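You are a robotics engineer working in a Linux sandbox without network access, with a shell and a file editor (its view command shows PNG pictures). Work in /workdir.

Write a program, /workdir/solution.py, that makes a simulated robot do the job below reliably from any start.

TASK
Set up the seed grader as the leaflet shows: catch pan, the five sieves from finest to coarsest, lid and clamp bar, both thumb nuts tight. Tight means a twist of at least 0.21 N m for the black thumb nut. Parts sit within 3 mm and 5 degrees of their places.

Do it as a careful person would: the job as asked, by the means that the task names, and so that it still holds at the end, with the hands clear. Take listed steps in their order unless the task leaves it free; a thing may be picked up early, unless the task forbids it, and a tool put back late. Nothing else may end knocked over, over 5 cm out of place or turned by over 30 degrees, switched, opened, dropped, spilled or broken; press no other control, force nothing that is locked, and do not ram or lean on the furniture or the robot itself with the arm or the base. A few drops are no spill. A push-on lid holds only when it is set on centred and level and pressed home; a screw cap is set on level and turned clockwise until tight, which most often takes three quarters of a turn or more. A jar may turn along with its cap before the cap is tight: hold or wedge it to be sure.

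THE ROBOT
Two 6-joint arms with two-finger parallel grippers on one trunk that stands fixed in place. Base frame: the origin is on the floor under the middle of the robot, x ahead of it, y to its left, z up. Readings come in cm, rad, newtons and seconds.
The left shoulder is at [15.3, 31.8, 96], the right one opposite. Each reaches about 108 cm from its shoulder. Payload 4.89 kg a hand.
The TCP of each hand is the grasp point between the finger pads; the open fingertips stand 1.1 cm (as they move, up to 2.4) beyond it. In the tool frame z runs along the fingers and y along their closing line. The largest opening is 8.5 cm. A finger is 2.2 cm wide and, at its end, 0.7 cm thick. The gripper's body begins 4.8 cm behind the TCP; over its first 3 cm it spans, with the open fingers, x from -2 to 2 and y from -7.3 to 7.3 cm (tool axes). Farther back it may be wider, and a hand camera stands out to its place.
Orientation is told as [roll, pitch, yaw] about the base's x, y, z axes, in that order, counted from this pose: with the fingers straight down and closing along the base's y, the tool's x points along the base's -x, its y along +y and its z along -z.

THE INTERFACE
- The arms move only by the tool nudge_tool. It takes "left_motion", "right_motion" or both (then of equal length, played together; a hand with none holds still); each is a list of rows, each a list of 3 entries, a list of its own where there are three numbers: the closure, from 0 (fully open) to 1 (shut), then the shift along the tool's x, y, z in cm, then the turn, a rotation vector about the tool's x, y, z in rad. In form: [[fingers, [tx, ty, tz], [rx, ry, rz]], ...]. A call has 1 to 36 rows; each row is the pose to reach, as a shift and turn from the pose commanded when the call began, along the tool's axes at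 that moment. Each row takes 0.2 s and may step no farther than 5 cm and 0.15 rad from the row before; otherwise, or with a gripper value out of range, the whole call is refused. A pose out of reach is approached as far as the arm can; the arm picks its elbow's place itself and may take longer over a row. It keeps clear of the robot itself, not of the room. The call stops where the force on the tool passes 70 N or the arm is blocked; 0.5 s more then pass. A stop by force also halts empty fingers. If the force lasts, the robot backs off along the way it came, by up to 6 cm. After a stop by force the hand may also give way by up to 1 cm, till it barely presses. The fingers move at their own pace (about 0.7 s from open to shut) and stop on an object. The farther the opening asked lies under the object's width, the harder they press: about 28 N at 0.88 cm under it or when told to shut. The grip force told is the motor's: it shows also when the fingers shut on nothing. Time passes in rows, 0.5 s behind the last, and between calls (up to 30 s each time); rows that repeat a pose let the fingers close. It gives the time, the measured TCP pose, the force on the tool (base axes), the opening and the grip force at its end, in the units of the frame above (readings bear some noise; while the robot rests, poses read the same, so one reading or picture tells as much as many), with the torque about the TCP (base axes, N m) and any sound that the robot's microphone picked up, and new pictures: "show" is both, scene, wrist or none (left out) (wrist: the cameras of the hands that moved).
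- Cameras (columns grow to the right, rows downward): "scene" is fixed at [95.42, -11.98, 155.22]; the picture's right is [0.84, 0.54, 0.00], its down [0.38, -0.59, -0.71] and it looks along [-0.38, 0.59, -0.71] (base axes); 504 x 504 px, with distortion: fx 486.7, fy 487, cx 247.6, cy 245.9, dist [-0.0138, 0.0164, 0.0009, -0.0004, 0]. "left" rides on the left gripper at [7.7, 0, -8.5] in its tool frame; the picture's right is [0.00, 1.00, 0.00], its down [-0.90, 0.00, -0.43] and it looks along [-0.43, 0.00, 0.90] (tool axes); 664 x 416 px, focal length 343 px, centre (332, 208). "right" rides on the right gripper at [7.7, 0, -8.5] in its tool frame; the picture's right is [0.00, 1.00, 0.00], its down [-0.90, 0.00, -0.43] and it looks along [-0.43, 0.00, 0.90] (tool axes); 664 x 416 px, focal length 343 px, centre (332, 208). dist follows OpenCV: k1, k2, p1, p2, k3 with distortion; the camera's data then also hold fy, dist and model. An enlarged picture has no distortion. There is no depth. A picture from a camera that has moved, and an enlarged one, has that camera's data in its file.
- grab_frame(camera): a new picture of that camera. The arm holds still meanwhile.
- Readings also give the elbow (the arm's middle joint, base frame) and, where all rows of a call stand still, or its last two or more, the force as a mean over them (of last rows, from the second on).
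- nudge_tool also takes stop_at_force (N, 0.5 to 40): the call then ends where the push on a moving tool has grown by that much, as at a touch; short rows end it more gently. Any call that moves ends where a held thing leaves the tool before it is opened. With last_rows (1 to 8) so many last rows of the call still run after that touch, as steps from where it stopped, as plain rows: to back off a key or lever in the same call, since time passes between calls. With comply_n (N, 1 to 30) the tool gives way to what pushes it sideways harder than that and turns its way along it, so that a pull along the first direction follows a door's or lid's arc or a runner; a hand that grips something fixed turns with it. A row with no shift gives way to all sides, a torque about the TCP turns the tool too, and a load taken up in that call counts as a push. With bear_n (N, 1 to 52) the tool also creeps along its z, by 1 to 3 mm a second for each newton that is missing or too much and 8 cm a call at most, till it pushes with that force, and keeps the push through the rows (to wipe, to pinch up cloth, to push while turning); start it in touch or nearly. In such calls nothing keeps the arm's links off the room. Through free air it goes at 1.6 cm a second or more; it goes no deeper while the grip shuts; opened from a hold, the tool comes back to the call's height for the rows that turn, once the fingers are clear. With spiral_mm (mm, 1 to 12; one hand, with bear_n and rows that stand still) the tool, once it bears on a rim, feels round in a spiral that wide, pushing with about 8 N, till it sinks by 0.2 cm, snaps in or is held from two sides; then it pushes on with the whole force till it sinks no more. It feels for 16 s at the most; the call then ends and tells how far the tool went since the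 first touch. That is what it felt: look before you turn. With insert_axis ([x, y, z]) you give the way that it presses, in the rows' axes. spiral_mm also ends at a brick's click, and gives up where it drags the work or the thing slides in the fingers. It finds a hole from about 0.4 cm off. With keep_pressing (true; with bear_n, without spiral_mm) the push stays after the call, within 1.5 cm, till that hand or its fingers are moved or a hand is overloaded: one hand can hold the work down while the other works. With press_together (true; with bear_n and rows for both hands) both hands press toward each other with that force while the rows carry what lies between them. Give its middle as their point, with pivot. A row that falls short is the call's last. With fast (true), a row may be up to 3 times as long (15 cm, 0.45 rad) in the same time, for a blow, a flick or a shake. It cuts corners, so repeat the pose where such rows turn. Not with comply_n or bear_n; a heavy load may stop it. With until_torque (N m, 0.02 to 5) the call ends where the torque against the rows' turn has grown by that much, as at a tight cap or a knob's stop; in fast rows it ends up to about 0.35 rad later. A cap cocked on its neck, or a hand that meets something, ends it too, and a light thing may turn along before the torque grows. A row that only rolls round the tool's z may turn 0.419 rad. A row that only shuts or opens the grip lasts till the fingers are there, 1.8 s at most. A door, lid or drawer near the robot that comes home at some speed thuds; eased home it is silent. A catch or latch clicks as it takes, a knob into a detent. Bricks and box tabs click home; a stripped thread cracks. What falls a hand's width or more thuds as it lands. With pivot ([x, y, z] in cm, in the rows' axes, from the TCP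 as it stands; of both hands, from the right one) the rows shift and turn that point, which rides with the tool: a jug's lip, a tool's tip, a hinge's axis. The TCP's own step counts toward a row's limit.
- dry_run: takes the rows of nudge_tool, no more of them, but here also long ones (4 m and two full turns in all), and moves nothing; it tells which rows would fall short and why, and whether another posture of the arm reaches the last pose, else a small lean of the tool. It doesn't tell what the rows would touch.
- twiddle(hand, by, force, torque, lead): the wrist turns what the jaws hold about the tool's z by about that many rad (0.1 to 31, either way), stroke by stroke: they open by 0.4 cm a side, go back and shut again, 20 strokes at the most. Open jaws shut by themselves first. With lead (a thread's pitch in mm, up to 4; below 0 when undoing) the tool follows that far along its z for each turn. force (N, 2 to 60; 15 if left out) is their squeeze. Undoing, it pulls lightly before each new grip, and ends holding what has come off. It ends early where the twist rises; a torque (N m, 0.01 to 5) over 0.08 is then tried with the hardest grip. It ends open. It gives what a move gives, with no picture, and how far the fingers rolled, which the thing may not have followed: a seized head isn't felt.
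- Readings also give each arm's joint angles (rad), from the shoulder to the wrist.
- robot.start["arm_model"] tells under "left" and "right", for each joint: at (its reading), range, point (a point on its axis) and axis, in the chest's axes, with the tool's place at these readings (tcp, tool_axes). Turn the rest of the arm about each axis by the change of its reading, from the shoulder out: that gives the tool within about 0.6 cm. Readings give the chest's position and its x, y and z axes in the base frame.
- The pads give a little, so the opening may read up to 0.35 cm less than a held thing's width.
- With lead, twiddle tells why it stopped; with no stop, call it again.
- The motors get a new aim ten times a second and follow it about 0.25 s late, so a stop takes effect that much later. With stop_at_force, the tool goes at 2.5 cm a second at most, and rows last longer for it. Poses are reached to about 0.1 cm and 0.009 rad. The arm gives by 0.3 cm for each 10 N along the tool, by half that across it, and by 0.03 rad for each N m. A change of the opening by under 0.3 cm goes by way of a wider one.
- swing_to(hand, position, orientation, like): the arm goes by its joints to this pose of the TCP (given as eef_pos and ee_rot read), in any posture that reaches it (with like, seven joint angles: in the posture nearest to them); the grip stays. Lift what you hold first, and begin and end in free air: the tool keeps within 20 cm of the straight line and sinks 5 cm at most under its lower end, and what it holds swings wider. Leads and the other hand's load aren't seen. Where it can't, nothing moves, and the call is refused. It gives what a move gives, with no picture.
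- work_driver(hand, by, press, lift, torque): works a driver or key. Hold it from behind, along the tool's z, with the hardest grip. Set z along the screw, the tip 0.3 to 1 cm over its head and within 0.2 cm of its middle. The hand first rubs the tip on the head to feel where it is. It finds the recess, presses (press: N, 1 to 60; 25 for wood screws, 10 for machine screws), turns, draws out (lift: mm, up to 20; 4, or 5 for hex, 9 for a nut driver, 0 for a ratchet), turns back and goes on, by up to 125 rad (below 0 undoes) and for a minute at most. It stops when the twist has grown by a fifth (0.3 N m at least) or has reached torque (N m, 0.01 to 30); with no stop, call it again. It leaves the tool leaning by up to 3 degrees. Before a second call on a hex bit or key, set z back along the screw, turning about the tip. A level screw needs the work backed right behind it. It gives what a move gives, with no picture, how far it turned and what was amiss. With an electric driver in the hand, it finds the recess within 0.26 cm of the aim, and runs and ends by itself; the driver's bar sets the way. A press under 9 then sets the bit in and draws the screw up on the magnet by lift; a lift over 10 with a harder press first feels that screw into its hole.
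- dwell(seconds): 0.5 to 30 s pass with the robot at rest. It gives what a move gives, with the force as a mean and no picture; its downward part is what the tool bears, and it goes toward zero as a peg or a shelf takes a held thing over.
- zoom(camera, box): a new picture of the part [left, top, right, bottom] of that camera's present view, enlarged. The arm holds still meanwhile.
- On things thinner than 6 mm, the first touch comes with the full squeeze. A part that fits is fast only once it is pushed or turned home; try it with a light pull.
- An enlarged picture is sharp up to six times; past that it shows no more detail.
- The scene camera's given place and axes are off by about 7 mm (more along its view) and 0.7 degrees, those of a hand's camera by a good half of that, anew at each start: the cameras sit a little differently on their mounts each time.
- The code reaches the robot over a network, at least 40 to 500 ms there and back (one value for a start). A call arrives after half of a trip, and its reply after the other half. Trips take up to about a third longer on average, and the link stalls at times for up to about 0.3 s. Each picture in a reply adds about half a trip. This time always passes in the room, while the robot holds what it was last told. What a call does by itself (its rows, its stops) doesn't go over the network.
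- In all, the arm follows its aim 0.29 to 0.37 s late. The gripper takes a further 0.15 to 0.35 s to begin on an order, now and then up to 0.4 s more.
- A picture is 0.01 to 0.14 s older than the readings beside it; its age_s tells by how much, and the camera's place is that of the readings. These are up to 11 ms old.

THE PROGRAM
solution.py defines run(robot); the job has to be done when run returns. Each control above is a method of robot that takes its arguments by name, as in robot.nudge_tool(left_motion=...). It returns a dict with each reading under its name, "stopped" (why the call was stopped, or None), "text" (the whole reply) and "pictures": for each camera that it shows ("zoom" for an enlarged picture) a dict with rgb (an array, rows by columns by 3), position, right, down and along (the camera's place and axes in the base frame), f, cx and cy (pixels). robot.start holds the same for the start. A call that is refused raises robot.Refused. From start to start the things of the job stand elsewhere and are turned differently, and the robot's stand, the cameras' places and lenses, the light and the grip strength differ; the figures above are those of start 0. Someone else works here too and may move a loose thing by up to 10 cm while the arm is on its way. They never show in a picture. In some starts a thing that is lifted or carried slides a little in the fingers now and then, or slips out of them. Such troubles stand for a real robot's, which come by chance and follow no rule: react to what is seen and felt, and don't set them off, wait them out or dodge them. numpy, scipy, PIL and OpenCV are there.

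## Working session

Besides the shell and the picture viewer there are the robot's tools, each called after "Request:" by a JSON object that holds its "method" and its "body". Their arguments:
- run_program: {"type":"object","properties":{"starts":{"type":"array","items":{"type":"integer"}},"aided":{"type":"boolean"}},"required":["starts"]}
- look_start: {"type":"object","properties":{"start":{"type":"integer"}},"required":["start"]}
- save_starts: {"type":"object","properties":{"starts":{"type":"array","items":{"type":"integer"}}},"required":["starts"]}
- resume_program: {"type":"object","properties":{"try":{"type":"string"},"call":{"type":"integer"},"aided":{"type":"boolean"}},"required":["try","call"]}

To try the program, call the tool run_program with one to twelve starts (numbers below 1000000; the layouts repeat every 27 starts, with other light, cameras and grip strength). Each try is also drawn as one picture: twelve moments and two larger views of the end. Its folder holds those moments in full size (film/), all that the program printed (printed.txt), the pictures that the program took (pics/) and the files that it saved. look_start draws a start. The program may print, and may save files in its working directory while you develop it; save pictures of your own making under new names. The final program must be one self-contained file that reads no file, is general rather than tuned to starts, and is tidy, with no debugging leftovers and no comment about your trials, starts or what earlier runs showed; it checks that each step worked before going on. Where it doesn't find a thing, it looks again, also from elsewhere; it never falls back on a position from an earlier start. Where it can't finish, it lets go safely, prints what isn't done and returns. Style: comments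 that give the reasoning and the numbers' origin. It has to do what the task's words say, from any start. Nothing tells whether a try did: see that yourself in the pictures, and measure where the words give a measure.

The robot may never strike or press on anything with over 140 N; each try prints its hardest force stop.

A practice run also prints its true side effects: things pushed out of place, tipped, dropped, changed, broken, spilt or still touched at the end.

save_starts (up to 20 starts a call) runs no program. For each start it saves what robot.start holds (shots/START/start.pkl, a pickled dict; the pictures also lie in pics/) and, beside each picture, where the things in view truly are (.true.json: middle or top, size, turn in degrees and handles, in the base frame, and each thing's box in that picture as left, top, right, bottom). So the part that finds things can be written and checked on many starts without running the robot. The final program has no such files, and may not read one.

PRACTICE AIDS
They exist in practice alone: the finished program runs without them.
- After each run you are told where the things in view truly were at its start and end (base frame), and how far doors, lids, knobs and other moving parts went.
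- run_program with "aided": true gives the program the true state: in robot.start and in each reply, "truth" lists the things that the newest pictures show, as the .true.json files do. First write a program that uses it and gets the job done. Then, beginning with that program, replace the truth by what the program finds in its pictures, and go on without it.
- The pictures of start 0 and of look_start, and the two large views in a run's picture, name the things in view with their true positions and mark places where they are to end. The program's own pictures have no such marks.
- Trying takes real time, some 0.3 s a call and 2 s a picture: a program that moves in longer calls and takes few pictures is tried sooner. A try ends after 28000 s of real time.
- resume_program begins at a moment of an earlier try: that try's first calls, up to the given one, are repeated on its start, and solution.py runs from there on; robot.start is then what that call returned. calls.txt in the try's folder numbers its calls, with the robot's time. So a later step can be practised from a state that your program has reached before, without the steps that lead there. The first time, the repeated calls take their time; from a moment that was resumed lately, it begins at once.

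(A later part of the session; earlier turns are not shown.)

View /workdir/dev/t.png

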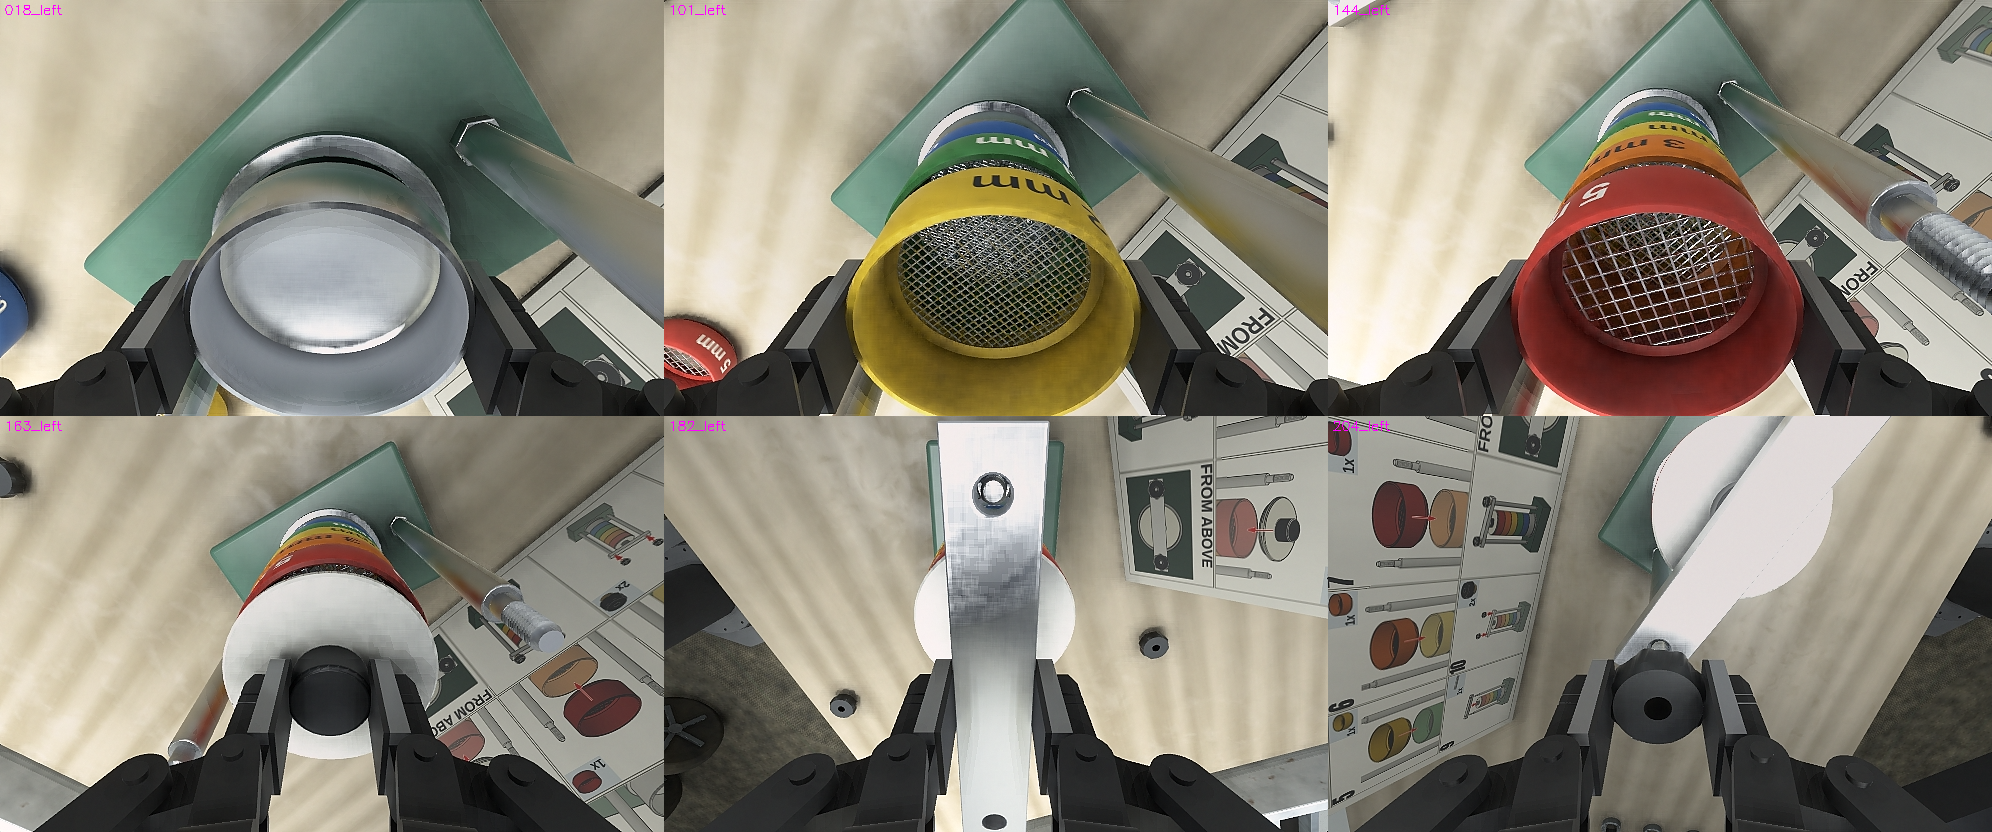

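```bash
cd /workdir && ls -la . src dev && wc -l src/*.py && cat src/10_head.py src/20_kin.py
```

```text
.:
total 80
drwxr-xr-x  8 agent agent  4096 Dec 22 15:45 .
drwxr-xr-x 22 root  root   4096 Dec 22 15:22 ..
drwxr-xr-x  2 agent agent  4096 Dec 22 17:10 dev
drwxr-xr-x  2 agent agent  4096 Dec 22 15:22 pics
drwxr-xr-x 38 agent agent  4096 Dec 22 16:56 runs
drwxr-xr-x 42 agent agent  4096 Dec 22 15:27 shots
-rw-r--r--  1 agent agent 45801 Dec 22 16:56 solution.py
drwxr-xr-x  2 agent agent  4096 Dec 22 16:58 src
drwxr-xr-x  3 agent agent  4096 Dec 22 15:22 start0

dev:
total 20900
drwxr-xr-x 2 agent agent    4096 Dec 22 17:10 .
drwxr-xr-x 8 agent agent    4096 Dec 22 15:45 ..
-rw-r--r-- 1 agent agent    1035 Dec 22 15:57 a.txt
-rw-r--r-- 1 agent agent     997 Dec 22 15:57 b.txt
-rw-r--r-- 1 agent agent    3097 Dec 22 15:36 base0.py
-rw-r--r-- 1 agent agent    1761 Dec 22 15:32 common.py
-rw-r--r-- 1 agent agent     478 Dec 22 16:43 data.py
-rw-r--r-- 1 agent agent    2961 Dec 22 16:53 data_run.py
-rw-r--r-- 1 agent agent 5246294 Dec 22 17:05 det.pkl
-rw-r--r-- 1 agent agent    1479 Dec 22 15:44 feas.py
-rw-r--r-- 1 agent agent    1027 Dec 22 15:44 feas2.py
-rw-r--r-- 1 agent agent  251723 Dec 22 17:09 leaf.pkl
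-rw-r--r-- 1 agent agent    1346 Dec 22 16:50 lib.py
-rw-r--r-- 1 agent agent 3866656 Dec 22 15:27 m0.png
-rw-r--r-- 1 agent agent 3725408 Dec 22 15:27 m1.png
-rw-r--r-- 1 agent agent 3677814 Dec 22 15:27 m2.png
-rw-r--r-- 1 agent agent    3500 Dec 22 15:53 mech.py
-rw-r--r-- 1 agent agent     722 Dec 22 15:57 mech_run.py
-rw-r--r-- 1 agent agent     994 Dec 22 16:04 mech_run2.py
-rw-r--r-- 1 agent agent    1003 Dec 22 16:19 mech_run3.py
-rw-r--r-- 1 agent agent     832 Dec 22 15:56 mock.py
-rw-r--r-- 1 agent agent     411 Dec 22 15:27 mont.py
-rw-r--r-- 1 agent agent    1129 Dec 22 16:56 mounts.pkl
-rw-r--r-- 1 agent agent    1070 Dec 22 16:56 rep_run.py
-rw-r--r-- 1 agent agent    3816 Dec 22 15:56 stub.py
-rw-r--r-- 1 agent agent 2499296 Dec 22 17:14 t.png
-rw-r--r-- 1 agent agent 1997208 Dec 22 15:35 t2.png
-rw-r--r-- 1 agent agent    2671 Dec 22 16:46 t_cal.py
-rw-r--r-- 1 agent agent    1742 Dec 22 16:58 t_det.py
-rw-r--r-- 1 agent agent    1273 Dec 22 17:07 t_det2.py
-rw-r--r-- 1 agent agent    1235 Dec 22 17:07 t_det3.py
-rw-r--r-- 1 agent agent    2318 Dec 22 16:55 t_dim.py
-rw-r--r-- 1 agent agent    1769 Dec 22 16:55 t_int.py
-rw-r--r-- 1 agent agent    1110 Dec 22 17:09 t_leaf.py
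-rw-r--r-- 1 agent agent     714 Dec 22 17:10 t_leaf2.py
-rw-r--r-- 1 agent agent     599 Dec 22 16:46 t_show.py
-rw-r--r-- 1 agent agent     444 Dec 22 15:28 tile.py

src:
total 60
drwxr-xr-x 2 agent agent  4096 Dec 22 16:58 .
drwxr-xr-x 8 agent agent  4096 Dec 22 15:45 ..
-rw-r--r-- 1 agent agent  3514 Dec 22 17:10 10_head.py
-rw-r--r-- 1 agent agent 11495 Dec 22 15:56 20_kin.py
-rw-r--r-- 1 agent agent  3273 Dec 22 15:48 30_hand.py
-rw-r--r-- 1 agent agent 11612 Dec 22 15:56 40_plan.py
-rw-r--r-- 1 agent agent 11058 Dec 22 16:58 50_see.py
-rw-r--r-- 1 agent agent  5466 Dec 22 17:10 60_find.py
   90 src/10_head.py
  237 src/20_kin.py
   76 src/30_hand.py
  249 src/40_plan.py
  222 src/50_see.py
  100 src/60_find.py
  974 total
"""Sets up the seed grader: catch pan, five sieves, lid, clamp bar and two thumb nuts.

Lengths are in cm, angles in rad, forces in N.  A pose is [x, y, z, roll, pitch, yaw] of the
TCP, as the robot reads it.  Pitch leans the hand about the fingers' closing line, so the pads
stay upright and a part can be held level by a leaning hand.  That matters, because the stand
is often too far away for a hand that points straight down.
"""
from collections import namedtuple
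from functools import lru_cache
from itertools import combinations

import cv2
import numpy as np
from scipy.optimize import least_squares
from scipy.sparse.csgraph import dijkstra
from scipy.spatial.transform import Rotation

# ------------------------------------------------------------------------------------------
# The grader's sizes, measured in enlarged pictures and by touch
# ------------------------------------------------------------------------------------------
TABLE = 74.0                    # height of the bench top
BASE_HALF = (8.5, 5.75)         # the stand's base, along and across the line of its rods
BASE_TOP = TABLE + 4.4
ROD_OFFSET = 6.2                # from the stand's middle; the bar's holes match
ROD_RADIUS = 0.6
ROD_TOP = TABLE + 25.2
THREAD_RADIUS, THREAD_LENGTH = 0.4, 2.5
BAR_HALF = (7.8, 1.3)
LEAFLET_WIDTH, LEAFLET_HEIGHT, LEAFLET_LEAN = 42.0, 26.5, 0.52
NESTING = 0.6                   # a sieve's foot goes this deep into the dish below

# radius: half the outline; width: where it is gripped; low: the pads stay this far above the
# part's underside, clear of the bench, of the rim it nests in, or of the lid's plate.
Shape = namedtuple('Shape', 'radius height width low')
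DISH = Shape(3.9, 3.2, 7.8, 0.95)
LID = Shape(3.9, 2.4, 2.7, 1.1)
BAR = Shape(7.9, 1.2, 2.6, 0.2)
NUT = Shape(1.6, 1.9, 3.2, 0.5)
STAND = Shape(10.3, 5.0, 11.5, 0.0)

# In the leaflet's order; the meshes are 0.5, 1, 2, 3 and 5 mm.  level: the height of the seated
# part's underside; rod: which rod it goes on, 0 for the middle.
Part = namedtuple('Part', 'shape level rod')
PARTS = {name: Part(DISH, BASE_TOP + index * (DISH.height - NESTING), 0)
         for index, name in enumerate(('catch pan', 'blue sieve', 'green sieve', 'yellow sieve',
                                       'orange sieve', 'red sieve'))}
PARTS.update({'lid': Part(LID, TABLE + 20.1, 0), 'clamp bar': Part(BAR, TABLE + 22.5, 0),
              'first nut': Part(NUT, TABLE + 23.7, 1), 'second nut': Part(NUT, TABLE + 23.7, -1)})

HOVER = 0.5                     # a part is lined up this far above what it is to go onto
LOOK_LIFT = 6.5                 # a part is looked at from this far above its holding pose

UP = np.array([0.0, 0.0, 1.0])


class Trouble(Exception):
    """A step did not work out; the message says what was seen or felt."""


def heading(angle):
    """Level unit vector(s) at that angle from the base's x."""
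    angle = np.asarray(angle, float)
    return np.stack([np.cos(angle), np.sin(angle), np.zeros_like(angle)], -1)


def wrap(angle, period=2 * np.pi):
    return (angle + period / 2) % period - period / 2


def norm(v):
    return np.linalg.norm(v, axis=-1)


def unit(v):
    return v / np.maximum(norm(v), 1e-9)[..., None]


def dot(a, b):
    return (a * b).sum(-1)


def turned(vector):
    return Rotation.from_rotvec(vector).as_matrix()


def grid(*axes):
    """All combinations of the given values, one to a row."""
    return np.stack(np.meshgrid(*axes, indexing='ij'), -1).reshape(-1, len(axes)).astype(float)


# ------------------------------------------------------------------------------------------
# The robot's shape and reach
# ------------------------------------------------------------------------------------------
# Link lengths as robot.start["arm_model"] gives them.
SIDES = {'left': 1.0, 'right': -1.0}
UPPER_ARM, FOREARM, WRIST_ASIDE, WRIST_LINK, WRIST_TO_TCP = 42.5, 39.2, 13.4, 10.0, 24.2
ROLL_LIMIT = 2.93               # the last joint stops at 3.05
SPARE_REACH = 0.35              # keeps the elbow bent by 0.18 rad, off its singular posture
FULL_GAP = 8.5
FINGERS_DOWN = np.diag([-1.0, 1.0, -1.0])


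def shoulder(side):
    return np.array([6.0, 42.0 * SIDES[side], 96.0])


def tool_axes(poses):
    """The tool's x, y and z as columns."""
    return Rotation.from_euler('xyz', np.asarray(poses)[..., 3:]).as_matrix() @ FINGERS_DOWN


def shifted(poses, by):
    by = np.asarray(by, float)
    return np.asarray(poses, float) + np.concatenate([by, np.zeros_like(by)], -1)


Posture = namedtuple('Posture', 'spare roll yaw joints')


def posture(side, poses):
    """Inverse kinematics with the elbow up and the wrist outward, as the arms stand at first.

    Gives the reach to spare, the last joint's angle, the yaw counted on the way that this
    joint can go, and the corners of the arm from the elbow to the tool's flange.
    """
    poses = np.atleast_2d(poses)
    sign, origin, axes = SIDES[side], shoulder(side), tool_axes(poses)
    tool_x, tool_z = axes[:, :, 0], axes[:, :, 2]
    wrist = poses[:, :3] - WRIST_TO_TCP * tool_z - origin
    pan = (np.arctan2(wrist[:, 1], wrist[:, 0])
           + sign * np.arcsin(np.minimum(WRIST_ASIDE / norm(wrist[:, :2]), 1.0)))
    ahead, aside = heading(pan), heading(pan + np.pi / 2)
    link = unit(np.cross(tool_z, aside))
    bend = wrist - WRIST_LINK * link
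    out, up = dot(bend, ahead), bend[:, 2]
    span = np.hypot(out, up)
    rise = np.arctan2(up, out) + np.arccos(np.clip(
        (UPPER_ARM ** 2 + span ** 2 - FOREARM ** 2) / (2 * UPPER_ARM * span), -1, 1))
    elbow = UPPER_ARM * (np.cos(rise)[:, None] * ahead + np.sin(rise)[:, None] * UP)
    roll = np.arctan2(dot(np.cross(link, tool_x), tool_z), -dot(link, tool_x))
    # The joint housings stand out 2 cm beyond the points where their axes cross.
    joints = np.stack([elbow, bend + sign * WRIST_ASIDE * aside,
                       bend + sign * (WRIST_ASIDE + 2) * aside, bend, bend - 2 * link,
                       wrist + link, wrist + 10 * tool_z], 1) + origin
    # Nearer than 22 cm to the shoulder's axis the hand would meet the upper arm.
    spare = np.minimum(UPPER_ARM + FOREARM - span, out - 22.0)
    return Posture(spare, roll, pan + roll + wrap(poses[:, 5] - pan - roll), joints)


def linkage_angle(gap):
    """The fingers swing on 5.75 cm links; this gives tips 1.1 to 2.4 cm beyond the TCP."""
    return np.arccos((gap / 2 - 0.57) / 5.75)


def fingertip(gap):
    return 5.75 * np.sin(linkage_angle(gap)) - 3.31


def balls(centres, radius):
    centres = np.reshape(centres, (-1, 3))
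    return np.column_stack([centres, np.full(len(centres), radius)])


@lru_cache(maxsize=None)
def gripper_balls(gap):
    """The gripper as balls (x, y, z, radius) in the tool frame, drawn from its pictures."""
    y, tip, swing = gap / 2, fingertip(gap), linkage_angle(gap) - 1.005
    crank = (3.06 + 3.18 * np.cos(swing), -8.31 + 3.18 * np.sin(swing))
    members = [((y + 0.35, tip - 0.35), (y + 0.35, tip - 3.4), 0.75, 0.35),    # pad
               ((y + 1.0, tip - 1.0), (y + 2.8, tip - 4.8), 0.4, 0.35),        # its back
               ((y + 2.55, tip - 5.05), crank, 0.8, 0.65),                     # outer link
               ((y + 0.75, tip - 4.4), (1.3, -7.7), 1.35, 0.65)]               # inner link
    parts = [balls(np.linspace((sx * x, sy * a[0], a[1]), (sx * x, sy * b[0], b[1]), 7), radius)
             for a, b, x, radius in members for sx in (-1, 1) for sy in (-1, 1)]
    parts += [balls(grid([0], [-3.6, -1.2, 1.2, 3.6], [-8.0]), 1.7),           # body
              balls(grid([0], [-1, 1], [-6.3]), 1.6),
              balls(grid([0], [0], [-10.8, -13.0]), 3.9),
              balls(grid([-4.5], [-0.9, 0.9], [-11.3, -10.1, -9.0]), 1.2),     # box on its back
              balls(grid([8.1], [-0.5, 0.5], [-9.9]), 1.9),                    # camera
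              balls([(4.5, 0, -11.7), (6.0, 0, -11.0)], 1.1)]                  # its stalk
    return np.vstack(parts)


def robot_balls(side, poses, tool):
    """Centres (poses x balls x 3) and radii of an arm that carries the balls `tool`."""
    poses = np.atleast_2d(poses)
    joints = posture(side, poses).joints
    arm = np.concatenate([np.linspace(joints[:, i], joints[:, i + 1], count + 1, axis=1)[:, 1:]
                          for i, count in enumerate((12, 1, 5, 1, 4, 3))], 1)
    hand = poses[:, None, :3] + tool[:, :3] @ tool_axes(poses).transpose(0, 2, 1)
    # The links are 4 to 4.4 cm in radius; the rest covers the arm model's 0.6 cm.
    radii = np.concatenate([np.full(arm.shape[1] - 3, 5.2), np.full(3, 4.2), tool[:, 3]])
    return np.concatenate([arm, hand], 1), radii


class Room:
    """What an arm has to keep clear of, as upright cylinders and boxes."""

    def __init__(self):
        self.cylinders, self.boxes = [], []

    def add_cylinder(self, at, radius, top, bottom=TABLE):
        self.cylinders.append((at[0], at[1], radius, top, bottom))

    def add_box(self, centre, axes, half):
        self.boxes.append(tuple(np.asarray(a, np.float32) for a in (centre, axes, half)))

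    def add_block(self, at, yaw, half, top, bottom=TABLE):
        self.add_box((at[0], at[1], (top + bottom) / 2), turned(yaw * UP),
                     (*half, (top - bottom) / 2))

    def distance(self, points):
        """From each point to the nearest obstacle; 0 within one."""
        points = np.asarray(points, np.float32)
        x, y, z = np.moveaxis(points, -1, 0).copy()
        least = np.full(x.shape, 1e4, np.float32)
        for cx, cy, radius, top, bottom in np.array(self.cylinders, np.float32):
            beside = np.maximum(np.sqrt((x - cx) ** 2 + (y - cy) ** 2) - radius, 0)
            beyond = np.maximum(np.maximum(z - top, bottom - z), 0)
            least = np.minimum(least, beside ** 2 + beyond ** 2)
        for centre, axes, half in self.boxes:
            least = np.minimum(least, sum(
                np.maximum(abs(x * a[0] + y * a[1] + z * a[2] - centre @ a) - h, 0) ** 2
                for a, h in zip(axes.T, half)))
        return np.sqrt(least)

    def clearance(self, side, poses, tool):
        """Free room round the arm at each pose; -9 where it can't take the pose."""
        poses = np.atleast_2d(poses)
        arm = posture(side, poses)
        can = (arm.spare > SPARE_REACH) & (abs(arm.roll) < ROLL_LIMIT)
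        result = np.full(len(poses), -9.0)
        if can.any():
            centres, radii = robot_balls(side, poses[can], tool)
            # The bench's height is well known, so the fingertips may come close to it.
            over_bench = 10 * (centres[..., 2] - radii - TABLE)
            result[can] = np.minimum(self.distance(centres) - radii, over_bench).min(1)
        return result


# ------------------------------------------------------------------------------------------
# Ways through the room
# ------------------------------------------------------------------------------------------
FREE = 1.5                      # clearance of quick moves; tighter places are crept through
OPEN_AIR = 2.6                  # more than the gripper has anywhere between the rods
CRUISE = TABLE + 9.0            # lowest TCP on a way: what it holds passes over small things
POSE_WEIGHTS = np.array([1, 1, 1, 15, 15, 6.0])     # cm that a rad counts for in a way's length


def between(a, b, step, turn):
    """Poses from a (left out) to b, at most `step` and `turn` apart."""
    count = max(norm(b[:3] - a[:3]) / step, abs(b[3:] - a[3:]).sum() / turn, 1)
    return np.linspace(a, b, int(np.ceil(count)) + 1)[1:]


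def way_out(clearance, pose):
    """Corners of a way from a tight place, such as between the rods, to open air, or None.

    Straight rays are sent out, in place and turn at once, as far as the room gets no tighter.
    If none gets out, new rays start from the most promising ends.
    """
    here = clearance(pose)[0]
    if here >= OPEN_AIR:
        return [pose]
    random = np.random.default_rng(0)
    for least in (min(here - 0.1, 1.2), min(here - 0.15, 0.7), min(here - 0.2, 0.3)):
        ways = [[pose]]
        for _ in range(6):
            parent = random.integers(len(ways), size=300)
            ends = np.array([way[-1] for way in ways])[parent]
            steps = random.normal(size=ends.shape) * random.choice([0.1, 1], ends.shape)
            steps[:, 2], steps[:, 3], steps[0] = abs(steps[:, 2]), 0, (0, 0, 1, 0, 0, 0)
            steps = 0.6 * unit(steps) / POSE_WEIGHTS
            alive, merit = np.arange(len(ends)), np.full(len(ends), -np.inf)
            while len(alive):
                room = clearance(ends[alive] + steps[alive])
                alive, room = alive[room >= least], room[room >= least]
                ends[alive] += steps[alive]
                if (room >= OPEN_AIR).any():
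                    best = alive[room.argmax()]
                    return ways[parent[best]] + [ends[best]]
                gone = norm((ends[alive] - pose) * POSE_WEIGHTS)
                merit[alive] = room + 0.15 * gone
                alive = alive[gone < 35]
            ways = [ways[parent[i]] + [ends[i]] for i in np.argsort(-merit)[:25]]
    return None


def find_way(side, clearance, start, goal, toll):
    """Corners of a short free way between two poses in free air, or None.

    A lazy roadmap: the cheapest chain through some trial poses is checked, its first blocked
    leg is struck out, and so on.  `toll` gives the cost of a cm at each place.
    """
    random = np.random.default_rng(0)
    for count, spread in ((60, 7.0), (160, 14.0)):
        lifts = [shifted(end, up * UP + back * unit((shoulder(side) - end[:3]) * (1, 1, 0)))
                 for end in (start, goal) for up in (0, 4, 9, 16, 24) for back in (0, 8, 16)
                 if up or back]
        trials = start + random.random((count, 1)) * (goal - start)
        trials += random.normal(size=(count, 6)) * spread * (1, 1, 1, 0, 0.02, 0.03)
        trials = np.vstack([lifts, trials])
        trials[:, 2] = np.maximum(trials[:, 2], CRUISE)
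        nodes = np.vstack([start, goal, trials[clearance(trials) >= FREE + 0.5]])
        nodes[:, 5] = posture(side, nodes).yaw
        legs = nodes[None] - nodes[:, None]
        tolls = np.mean([toll(nodes[:, None, :3] + t * legs[..., :3]) for t in (0.2, 0.5, 0.8)], 0)
        cost = norm(legs * POSE_WEIGHTS) * tolls + 3.0
        free = set()
        for _ in range(1200):
            total, before = dijkstra(cost, indices=0, return_predecessors=True)
            if not np.isfinite(total[1]):
                break
            chain = [1]
            while chain[0]:
                chain.insert(0, before[chain[0]])
            for a, b in zip(chain, chain[1:]):
                if (a, b) not in free:
                    if clearance(between(nodes[a], nodes[b], 1.5, 0.08)).min() < FREE - 0.1:
                        cost[a, b] = cost[b, a] = np.inf
                        break
                    free.add((a, b))
            else:
                return list(nodes[chain[1:]])
    return None
```

```bash
cd /workdir && cat src/30_hand.py src/40_plan.py
```

```text
# ------------------------------------------------------------------------------------------
# Moving one hand
# ------------------------------------------------------------------------------------------
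class Hand:
    """One arm.  Rows count from the commanded pose, so that pose is kept in `aim`.

    The true pose strays from the aim while the arm moves: by 0.05 cm when it creeps, by up to
    0.5 cm when it is quick.  So every move that has to be exact ends in slow rows.
    """

    def __init__(self, robot, side):
        self.robot, self.side = robot, side
        self.reply = robot.start
        self.aim = self.pose
        self.opening = FULL_GAP
        self.mount = None       # the camera's offset from its given place, once measured

    def read(self, name):
        return np.array(self.reply[f'{self.side}_{name}'], float)

    @property
    def pose(self):
        pose = np.concatenate([self.read('eef_pos'), self.read('ee_rot')])
        pose[5] = posture(self.side, pose).yaw[0]
        return pose

    @property
    def gap(self):
        return float(self.read('finger_gap'))

    def play(self, poses, **options):
        """Runs the poses as rows; tells why the robot stopped early, or None."""
        for part in np.array_split(np.array(poses), np.ceil(len(poses) / 36)):
            axes = tool_axes(self.aim)
            shifts = (part[:, :3] - self.aim[:3]) @ axes
            turns = Rotation.from_matrix(axes.T @ tool_axes(part)).as_rotvec()
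            closure = float(np.clip(1 - self.opening / FULL_GAP, 0, 1))
            rows = [[closure, shift.tolist(), turn.tolist()] for shift, turn in zip(shifts, turns)]
            self.reply = self.robot.nudge_tool(**{f'{self.side}_motion': rows}, **options)
            why = self.reply['stopped']
            if why is None:
                self.aim = part[-1].copy()
                continue
            if "row's line" in why:
                # After a stop that was asked for, the aim is that point of the way which the
                # tool got to.  After any other it is the measured pose.
                ends = np.vstack([self.aim, part])
                way = np.linspace(ends[:-1], ends[1:], 100).reshape(-1, 6)
                self.aim = way[norm((way - self.pose) * POSE_WEIGHTS).argmin()]
            else:
                self.aim = self.pose
            return why
        return None

    def rest(self, rows=1):
        self.play([self.aim] * rows)

    def fingers(self, opening):
        self.opening = min(opening, FULL_GAP)
        self.rest()

    def glide(self, goal):
        """A quick straight move through free air that starts and ends gently."""
        count = len(between(self.aim, goal, 1.9, 0.085)) + 1
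        eased = (1 - np.cos(np.linspace(0, np.pi, count + 1)[1:])) / 2
        why = self.play(self.aim + eased[:, None] * (goal - self.aim))
        if why:
            raise Trouble(f'the {self.side} arm was {why}')

    def creep(self, goal, force, step=0.4):
        """A slow straight move that ends at a push of `force`; tells whether it did."""
        goal = np.append(goal[:5], self.aim[5] + wrap(goal[5] - self.aim[5]))
        poses = between(self.aim, goal, step, 0.06)
        return self.play(poses, stop_at_force=force) is not None


# ------------------------------------------------------------------------------------------
# The bench as far as it is known, and how to take hold of what lies on it
# ------------------------------------------------------------------------------------------
# Where a part lies or is to go: the middle of its underside, and its heading.
Place = namedtuple('Place', 'at yaw')

# How a part is held: by which hand, at what pitch, and how far along the bar from its middle.
Grip = namedtuple('Grip', 'side pitch offset')

# Below -30 degrees the camera, then under the hand, would sweep things off the bench.
PITCHES = np.radians([-30, -25, -20, *range(-16, 17, 2), 20, 25, 30, 35, 40, 45, 50])


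def open_gap(shape):
    """Opening for taking a part or letting it go: 0.7 cm to spare a side, if there is that."""
    return min(shape.width + 1.4, FULL_GAP)


def grip_height(shape, pitch):
    """The TCP's height above a part's underside that puts the pads' lowest corner at `low`."""
    return shape.low + fingertip(shape.width) * np.cos(pitch) + 0.95 * abs(np.sin(pitch))


def holding(shape, at, pitch, offset, yaw):
    """Pose(s) of a hand that holds the part level at `at`."""
    pitch, offset, yaw = np.broadcast_arrays(pitch, offset, yaw)
    tcp = at + offset[..., None] * heading(yaw) + grip_height(shape, pitch)[..., None] * UP
    return np.concatenate([tcp, np.stack([0 * pitch, pitch, yaw], -1)], -1)


def load_balls(shape, grip):
    """The gripper with a part in it, as balls in the tool frame."""
    if shape is BAR:
        part = balls(grid(np.linspace(-7.3, 7.3, 15), [-0.8, 0.8], [0.6]), 0.65)
    else:
        rim = heading(np.arange(24) * np.pi / 12) * (shape.radius - 0.55)
        part = balls([rim + z * UP for z in (0.6, shape.height - 0.6)], 0.65)
    pose = holding(shape, np.zeros(3), grip.pitch, grip.offset, 0.0)
    part[:, :3] = (part[:, :3] - pose[:3]) @ tool_axes(pose)
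    return np.vstack([gripper_balls(shape.width), part])


def yaws_at(shape, place, step):
    """The pads must lie along the bar's sides; round parts may be taken from any side."""
    if shape is BAR:
        return place.yaw + np.array([0, np.pi])
    return np.radians(np.arange(0, 360, step))


def merits(room, side, shape, poses, lifts):
    """How good these holding poses are: mostly their clearance, up to 1.5 cm.

    The hand also has to rise from them by each of `lifts`.  A stretched arm and a wrist near
    its stop count against a pose, as they leave no room for corrections.
    """
    flat = poses.reshape(-1, 6)
    merit = np.full(len(flat), 1.5)
    for lift in lifts:
        good = merit > 0
        if good.any():
            merit[good] = np.minimum(merit[good], room.clearance(
                side, shifted(flat[good], lift * UP), gripper_balls(open_gap(shape))))
    arm = posture(side, shifted(flat, max(lifts) * UP))
    ease = (1 - 0.12 * np.clip(2.5 - arm.spare, 0, 3) - 0.01 * abs(arm.roll)
            - 0.5 * np.maximum(abs(arm.roll) - 2.6, 0) - 0.1 * abs(flat[:, 4]))
    return np.where(merit > 0, merit * ease, -1.0).reshape(poses.shape[:-1])


def longest_stroke(merit):
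    """Count and last index of the longest run of usable yaws, which go once round."""
    best, run = (0, 0), 0
    for index, usable in enumerate(np.tile(merit > 0.45, 2)):
        run = run + 1 if usable else 0
        best = max(best, (min(run, len(merit)), index % len(merit)))
    return best


class Site:
    """A place to take a part from or to bring it to, with the room that a hand has there."""

    def __init__(self, room, shape, place, lifts, step, screwed=False):
        self.room, self.shape, self.place = room, shape, place
        self.lifts, self.step, self.screwed = lifts, step, screwed

    def rate(self, grips):
        """The merit of each grip at its best yaw; a nut also needs a good stroke to be turned."""
        yaws = yaws_at(self.shape, self.place, self.step)
        result = np.zeros(len(grips))
        for side in SIDES:
            mine = [i for i, grip in enumerate(grips) if grip.side == side]
            if not mine:
                continue
            pitch, offset = np.array([grips[i][1:] for i in mine]).T
            poses = holding(self.shape, self.place.at, pitch[:, None], offset[:, None], yaws)
            merit = merits(self.room, side, self.shape, poses, self.lifts)
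            result[mine] = merit.max(1)
            if self.screwed:
                stroke = np.array([longest_stroke(row)[0] - 1 for row in merit]) * self.step
                result[mine] = np.minimum(stroke / 150, 1) * 1.5 - 0.5 * abs(pitch)
        return result

    def options(self, grip):
        poses = holding(self.shape, self.place.at, grip.pitch, grip.offset,
                        yaws_at(self.shape, self.place, 2))
        poses[:, 5] = posture(grip.side, poses).yaw
        return poses, merits(self.room, grip.side, self.shape, poses, self.lifts)

    def pose(self, grip, near_yaw):
        """The best holding pose for this grip; of equally good ones that nearest `near_yaw`."""
        poses, merit = self.options(grip)
        best = (merit - 0.02 * abs(poses[:, 5] - near_yaw)).argmax()
        if merit[best] <= 0:
            raise Trouble(f'the {grip.side} hand has no room at {self.place.at.round(1)}')
        return poses[best]

    def stroke(self, grip):
        """The pose from which a nut can be turned clockwise farthest, and how far that is."""
        poses, merit = self.options(grip)
        count, last = longest_stroke(merit)
        if count < 15:
            raise Trouble(f'the {grip.side} hand has no room to turn the nut')
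        whole = np.radians(2 * (count - 1))
        angle = min(whole, 4.0)
        return poses[last] - (0, 0, 0, 0, 0, (whole - angle) / 2), angle


def grips_for(shape, sides):
    offsets = (-3.0, 0.0, 3.0) if shape is BAR else (0.0,)
    return [Grip(side, pitch, offset) for side in sides for pitch in PITCHES for offset in offsets]


def best_grip(grips, here, there):
    """Merit and grip that suit two sites best, given their ratings.

    Off its middle the bar is held less surely.  With the camera under a leaning hand, the held
    part is seen edge on.
    """
    merit = 0.85 * np.minimum(here, there) + 0.15 * np.maximum(here, there)
    merit -= [0.06 * abs(grip.offset) + 0.5 * max(-0.25 - grip.pitch, 0) for grip in grips]
    merit[np.minimum(here, there) <= 0] = -1
    return merit.max(), grips[merit.argmax()]


class Bench:
    """Where everything is, as last seen."""

    def __init__(self):
        self.stand = None           # Place
        self.loose = {}             # name: Place, of the parts that lie on the bench
        self.fitted = []            # names of the parts on the stand
        self.tall = []              # boxes round the leaflet and the like
        self.area = None            # outline of where parts were found: surely bench top

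    def rod(self, which):
        return self.stand.at * (1, 1, 0) + which * ROD_OFFSET * heading(self.stand.yaw)

    def seat(self, name):
        """Where the part belongs."""
        part = PARTS[name]
        return Place(self.rod(part.rod) + part.level * UP, self.stand.yaw)

    def room(self, without=(), stack=True):
        room = Room()
        # The pads come within 0.95 cm of the base by design; 0.5 cm less keeps that from
        # hiding how near they are to the rods.
        room.add_block(*self.stand, BASE_HALF, BASE_TOP if stack else BASE_TOP - 0.5)
        for which in (-1, 1):
            room.add_cylinder(self.rod(which), ROD_RADIUS, ROD_TOP - THREAD_LENGTH)
            if which not in without:
                room.add_cylinder(self.rod(which), THREAD_RADIUS, ROD_TOP)
        places = dict(self.loose)
        if stack:
            places.update({name: self.seat(name) for name in self.fitted})
        for name, (at, yaw) in places.items():
            shape = PARTS[name].shape
            if name in without:
                continue
            if shape is BAR:
                room.add_block(at, yaw, BAR_HALF, at[2] + shape.height, at[2])
            else:
                room.add_cylinder(at, shape.radius, at[2] + shape.height, at[2])
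        for box in self.tall:
            room.add_box(*box)
        return room

    def inset(self, points):
        """How far within the known bench area the points lie."""
        edges = np.roll(self.area, -1, 0) - self.area
        inward = unit(np.stack([-edges[:, 1], edges[:, 0]], -1))
        return (points[..., :2] @ inward.T - dot(self.area, inward)).min(-1)

    def carrying_toll(self, points):
        """A part is best carried low and over the bench, where a slip does least harm."""
        return 1 + (points[..., 2] - CRUISE).clip(0) / 10 + (-self.inset(points)).clip(0, 6)

    def site_on_bench(self, name, place, step=8):
        return Site(self.room([name]), PARTS[name].shape, place, (0, LOOK_LIFT), step)

    def site_on_stand(self, name):
        part, seat = PARTS[name], self.seat(name)
        over_rods = ROD_TOP + HOVER - part.level
        if part.shape is NUT:
            return Site(self.room([part.rod, name, 'clamp bar']), NUT, seat, (0, over_rods), 6,
                        screwed=True)
        lift = over_rods if part.shape is BAR else NESTING + HOVER
        return Site(self.room([name], stack=False), part.shape, seat, (0, lift), 2)

    def free_spots(self, name):
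        """Up to 14 places, well apart, where the part could be put down with room round it."""
        low, high = self.area.min(0), self.area.max(0)
        points = grid(np.arange(low[0], high[0]), np.arange(low[1], high[1]), [TABLE])
        space = np.minimum(self.room([name]).distance(points) - PARTS[name].shape.radius, 5)
        space = np.minimum(space, self.inset(points)) - 0.02 * norm(points - self.stand.at)
        spots = []
        while len(spots) < 14 and space.max() > 0.5:
            spots.append(points[space.argmax()])
            space[norm(points - spots[-1]) < 5] = 0
        yaws = np.arange(6) * np.pi / 6 if PARTS[name].shape is BAR else [0.0]
        return [Place(at, yaw) for at in spots for yaw in yaws]

    def plan(self, name, relay_cost):
        """The grip for the part's next move, and a spot to put it down at, if it needs one.

        Where no grip suits both its place on the bench and its seat, the part goes to a spot
        from which it can be taken anew, by the other hand or at another pitch.
        """
        grips = grips_for(PARTS[name].shape, SIDES)
        start = self.loose[name]
        here = self.site_on_bench(name, start).rate(grips)
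        there = self.site_on_stand(name).rate(grips)
        merit, grip = best_grip(grips, here, there)
        best = (merit, grip, None)
        bound = min(best_grip(grips, site, np.full(len(grips), 1.5))[0] for site in (here, there))
        if merit < bound - relay_cost:
            for spot in self.free_spots(name):
                midway = self.site_on_bench(name, spot, 16).rate(grips)
                first, grip = best_grip(grips, here, midway)
                second = best_grip(grips, midway, there)[0]
                detour = (norm(spot.at - start.at) + norm(spot.at - self.stand.at)
                          - norm(start.at - self.stand.at))
                merit = 0.9 * min(first, second) + 0.1 * max(first, second)
                merit -= relay_cost + 0.003 * detour
                if min(first, second) > 0 and merit > best[0]:
                    best = (merit, grip, spot)
        if best[0] <= -1:
            raise Trouble(f'no hand can get at the {name}')
        return best[1:]
```

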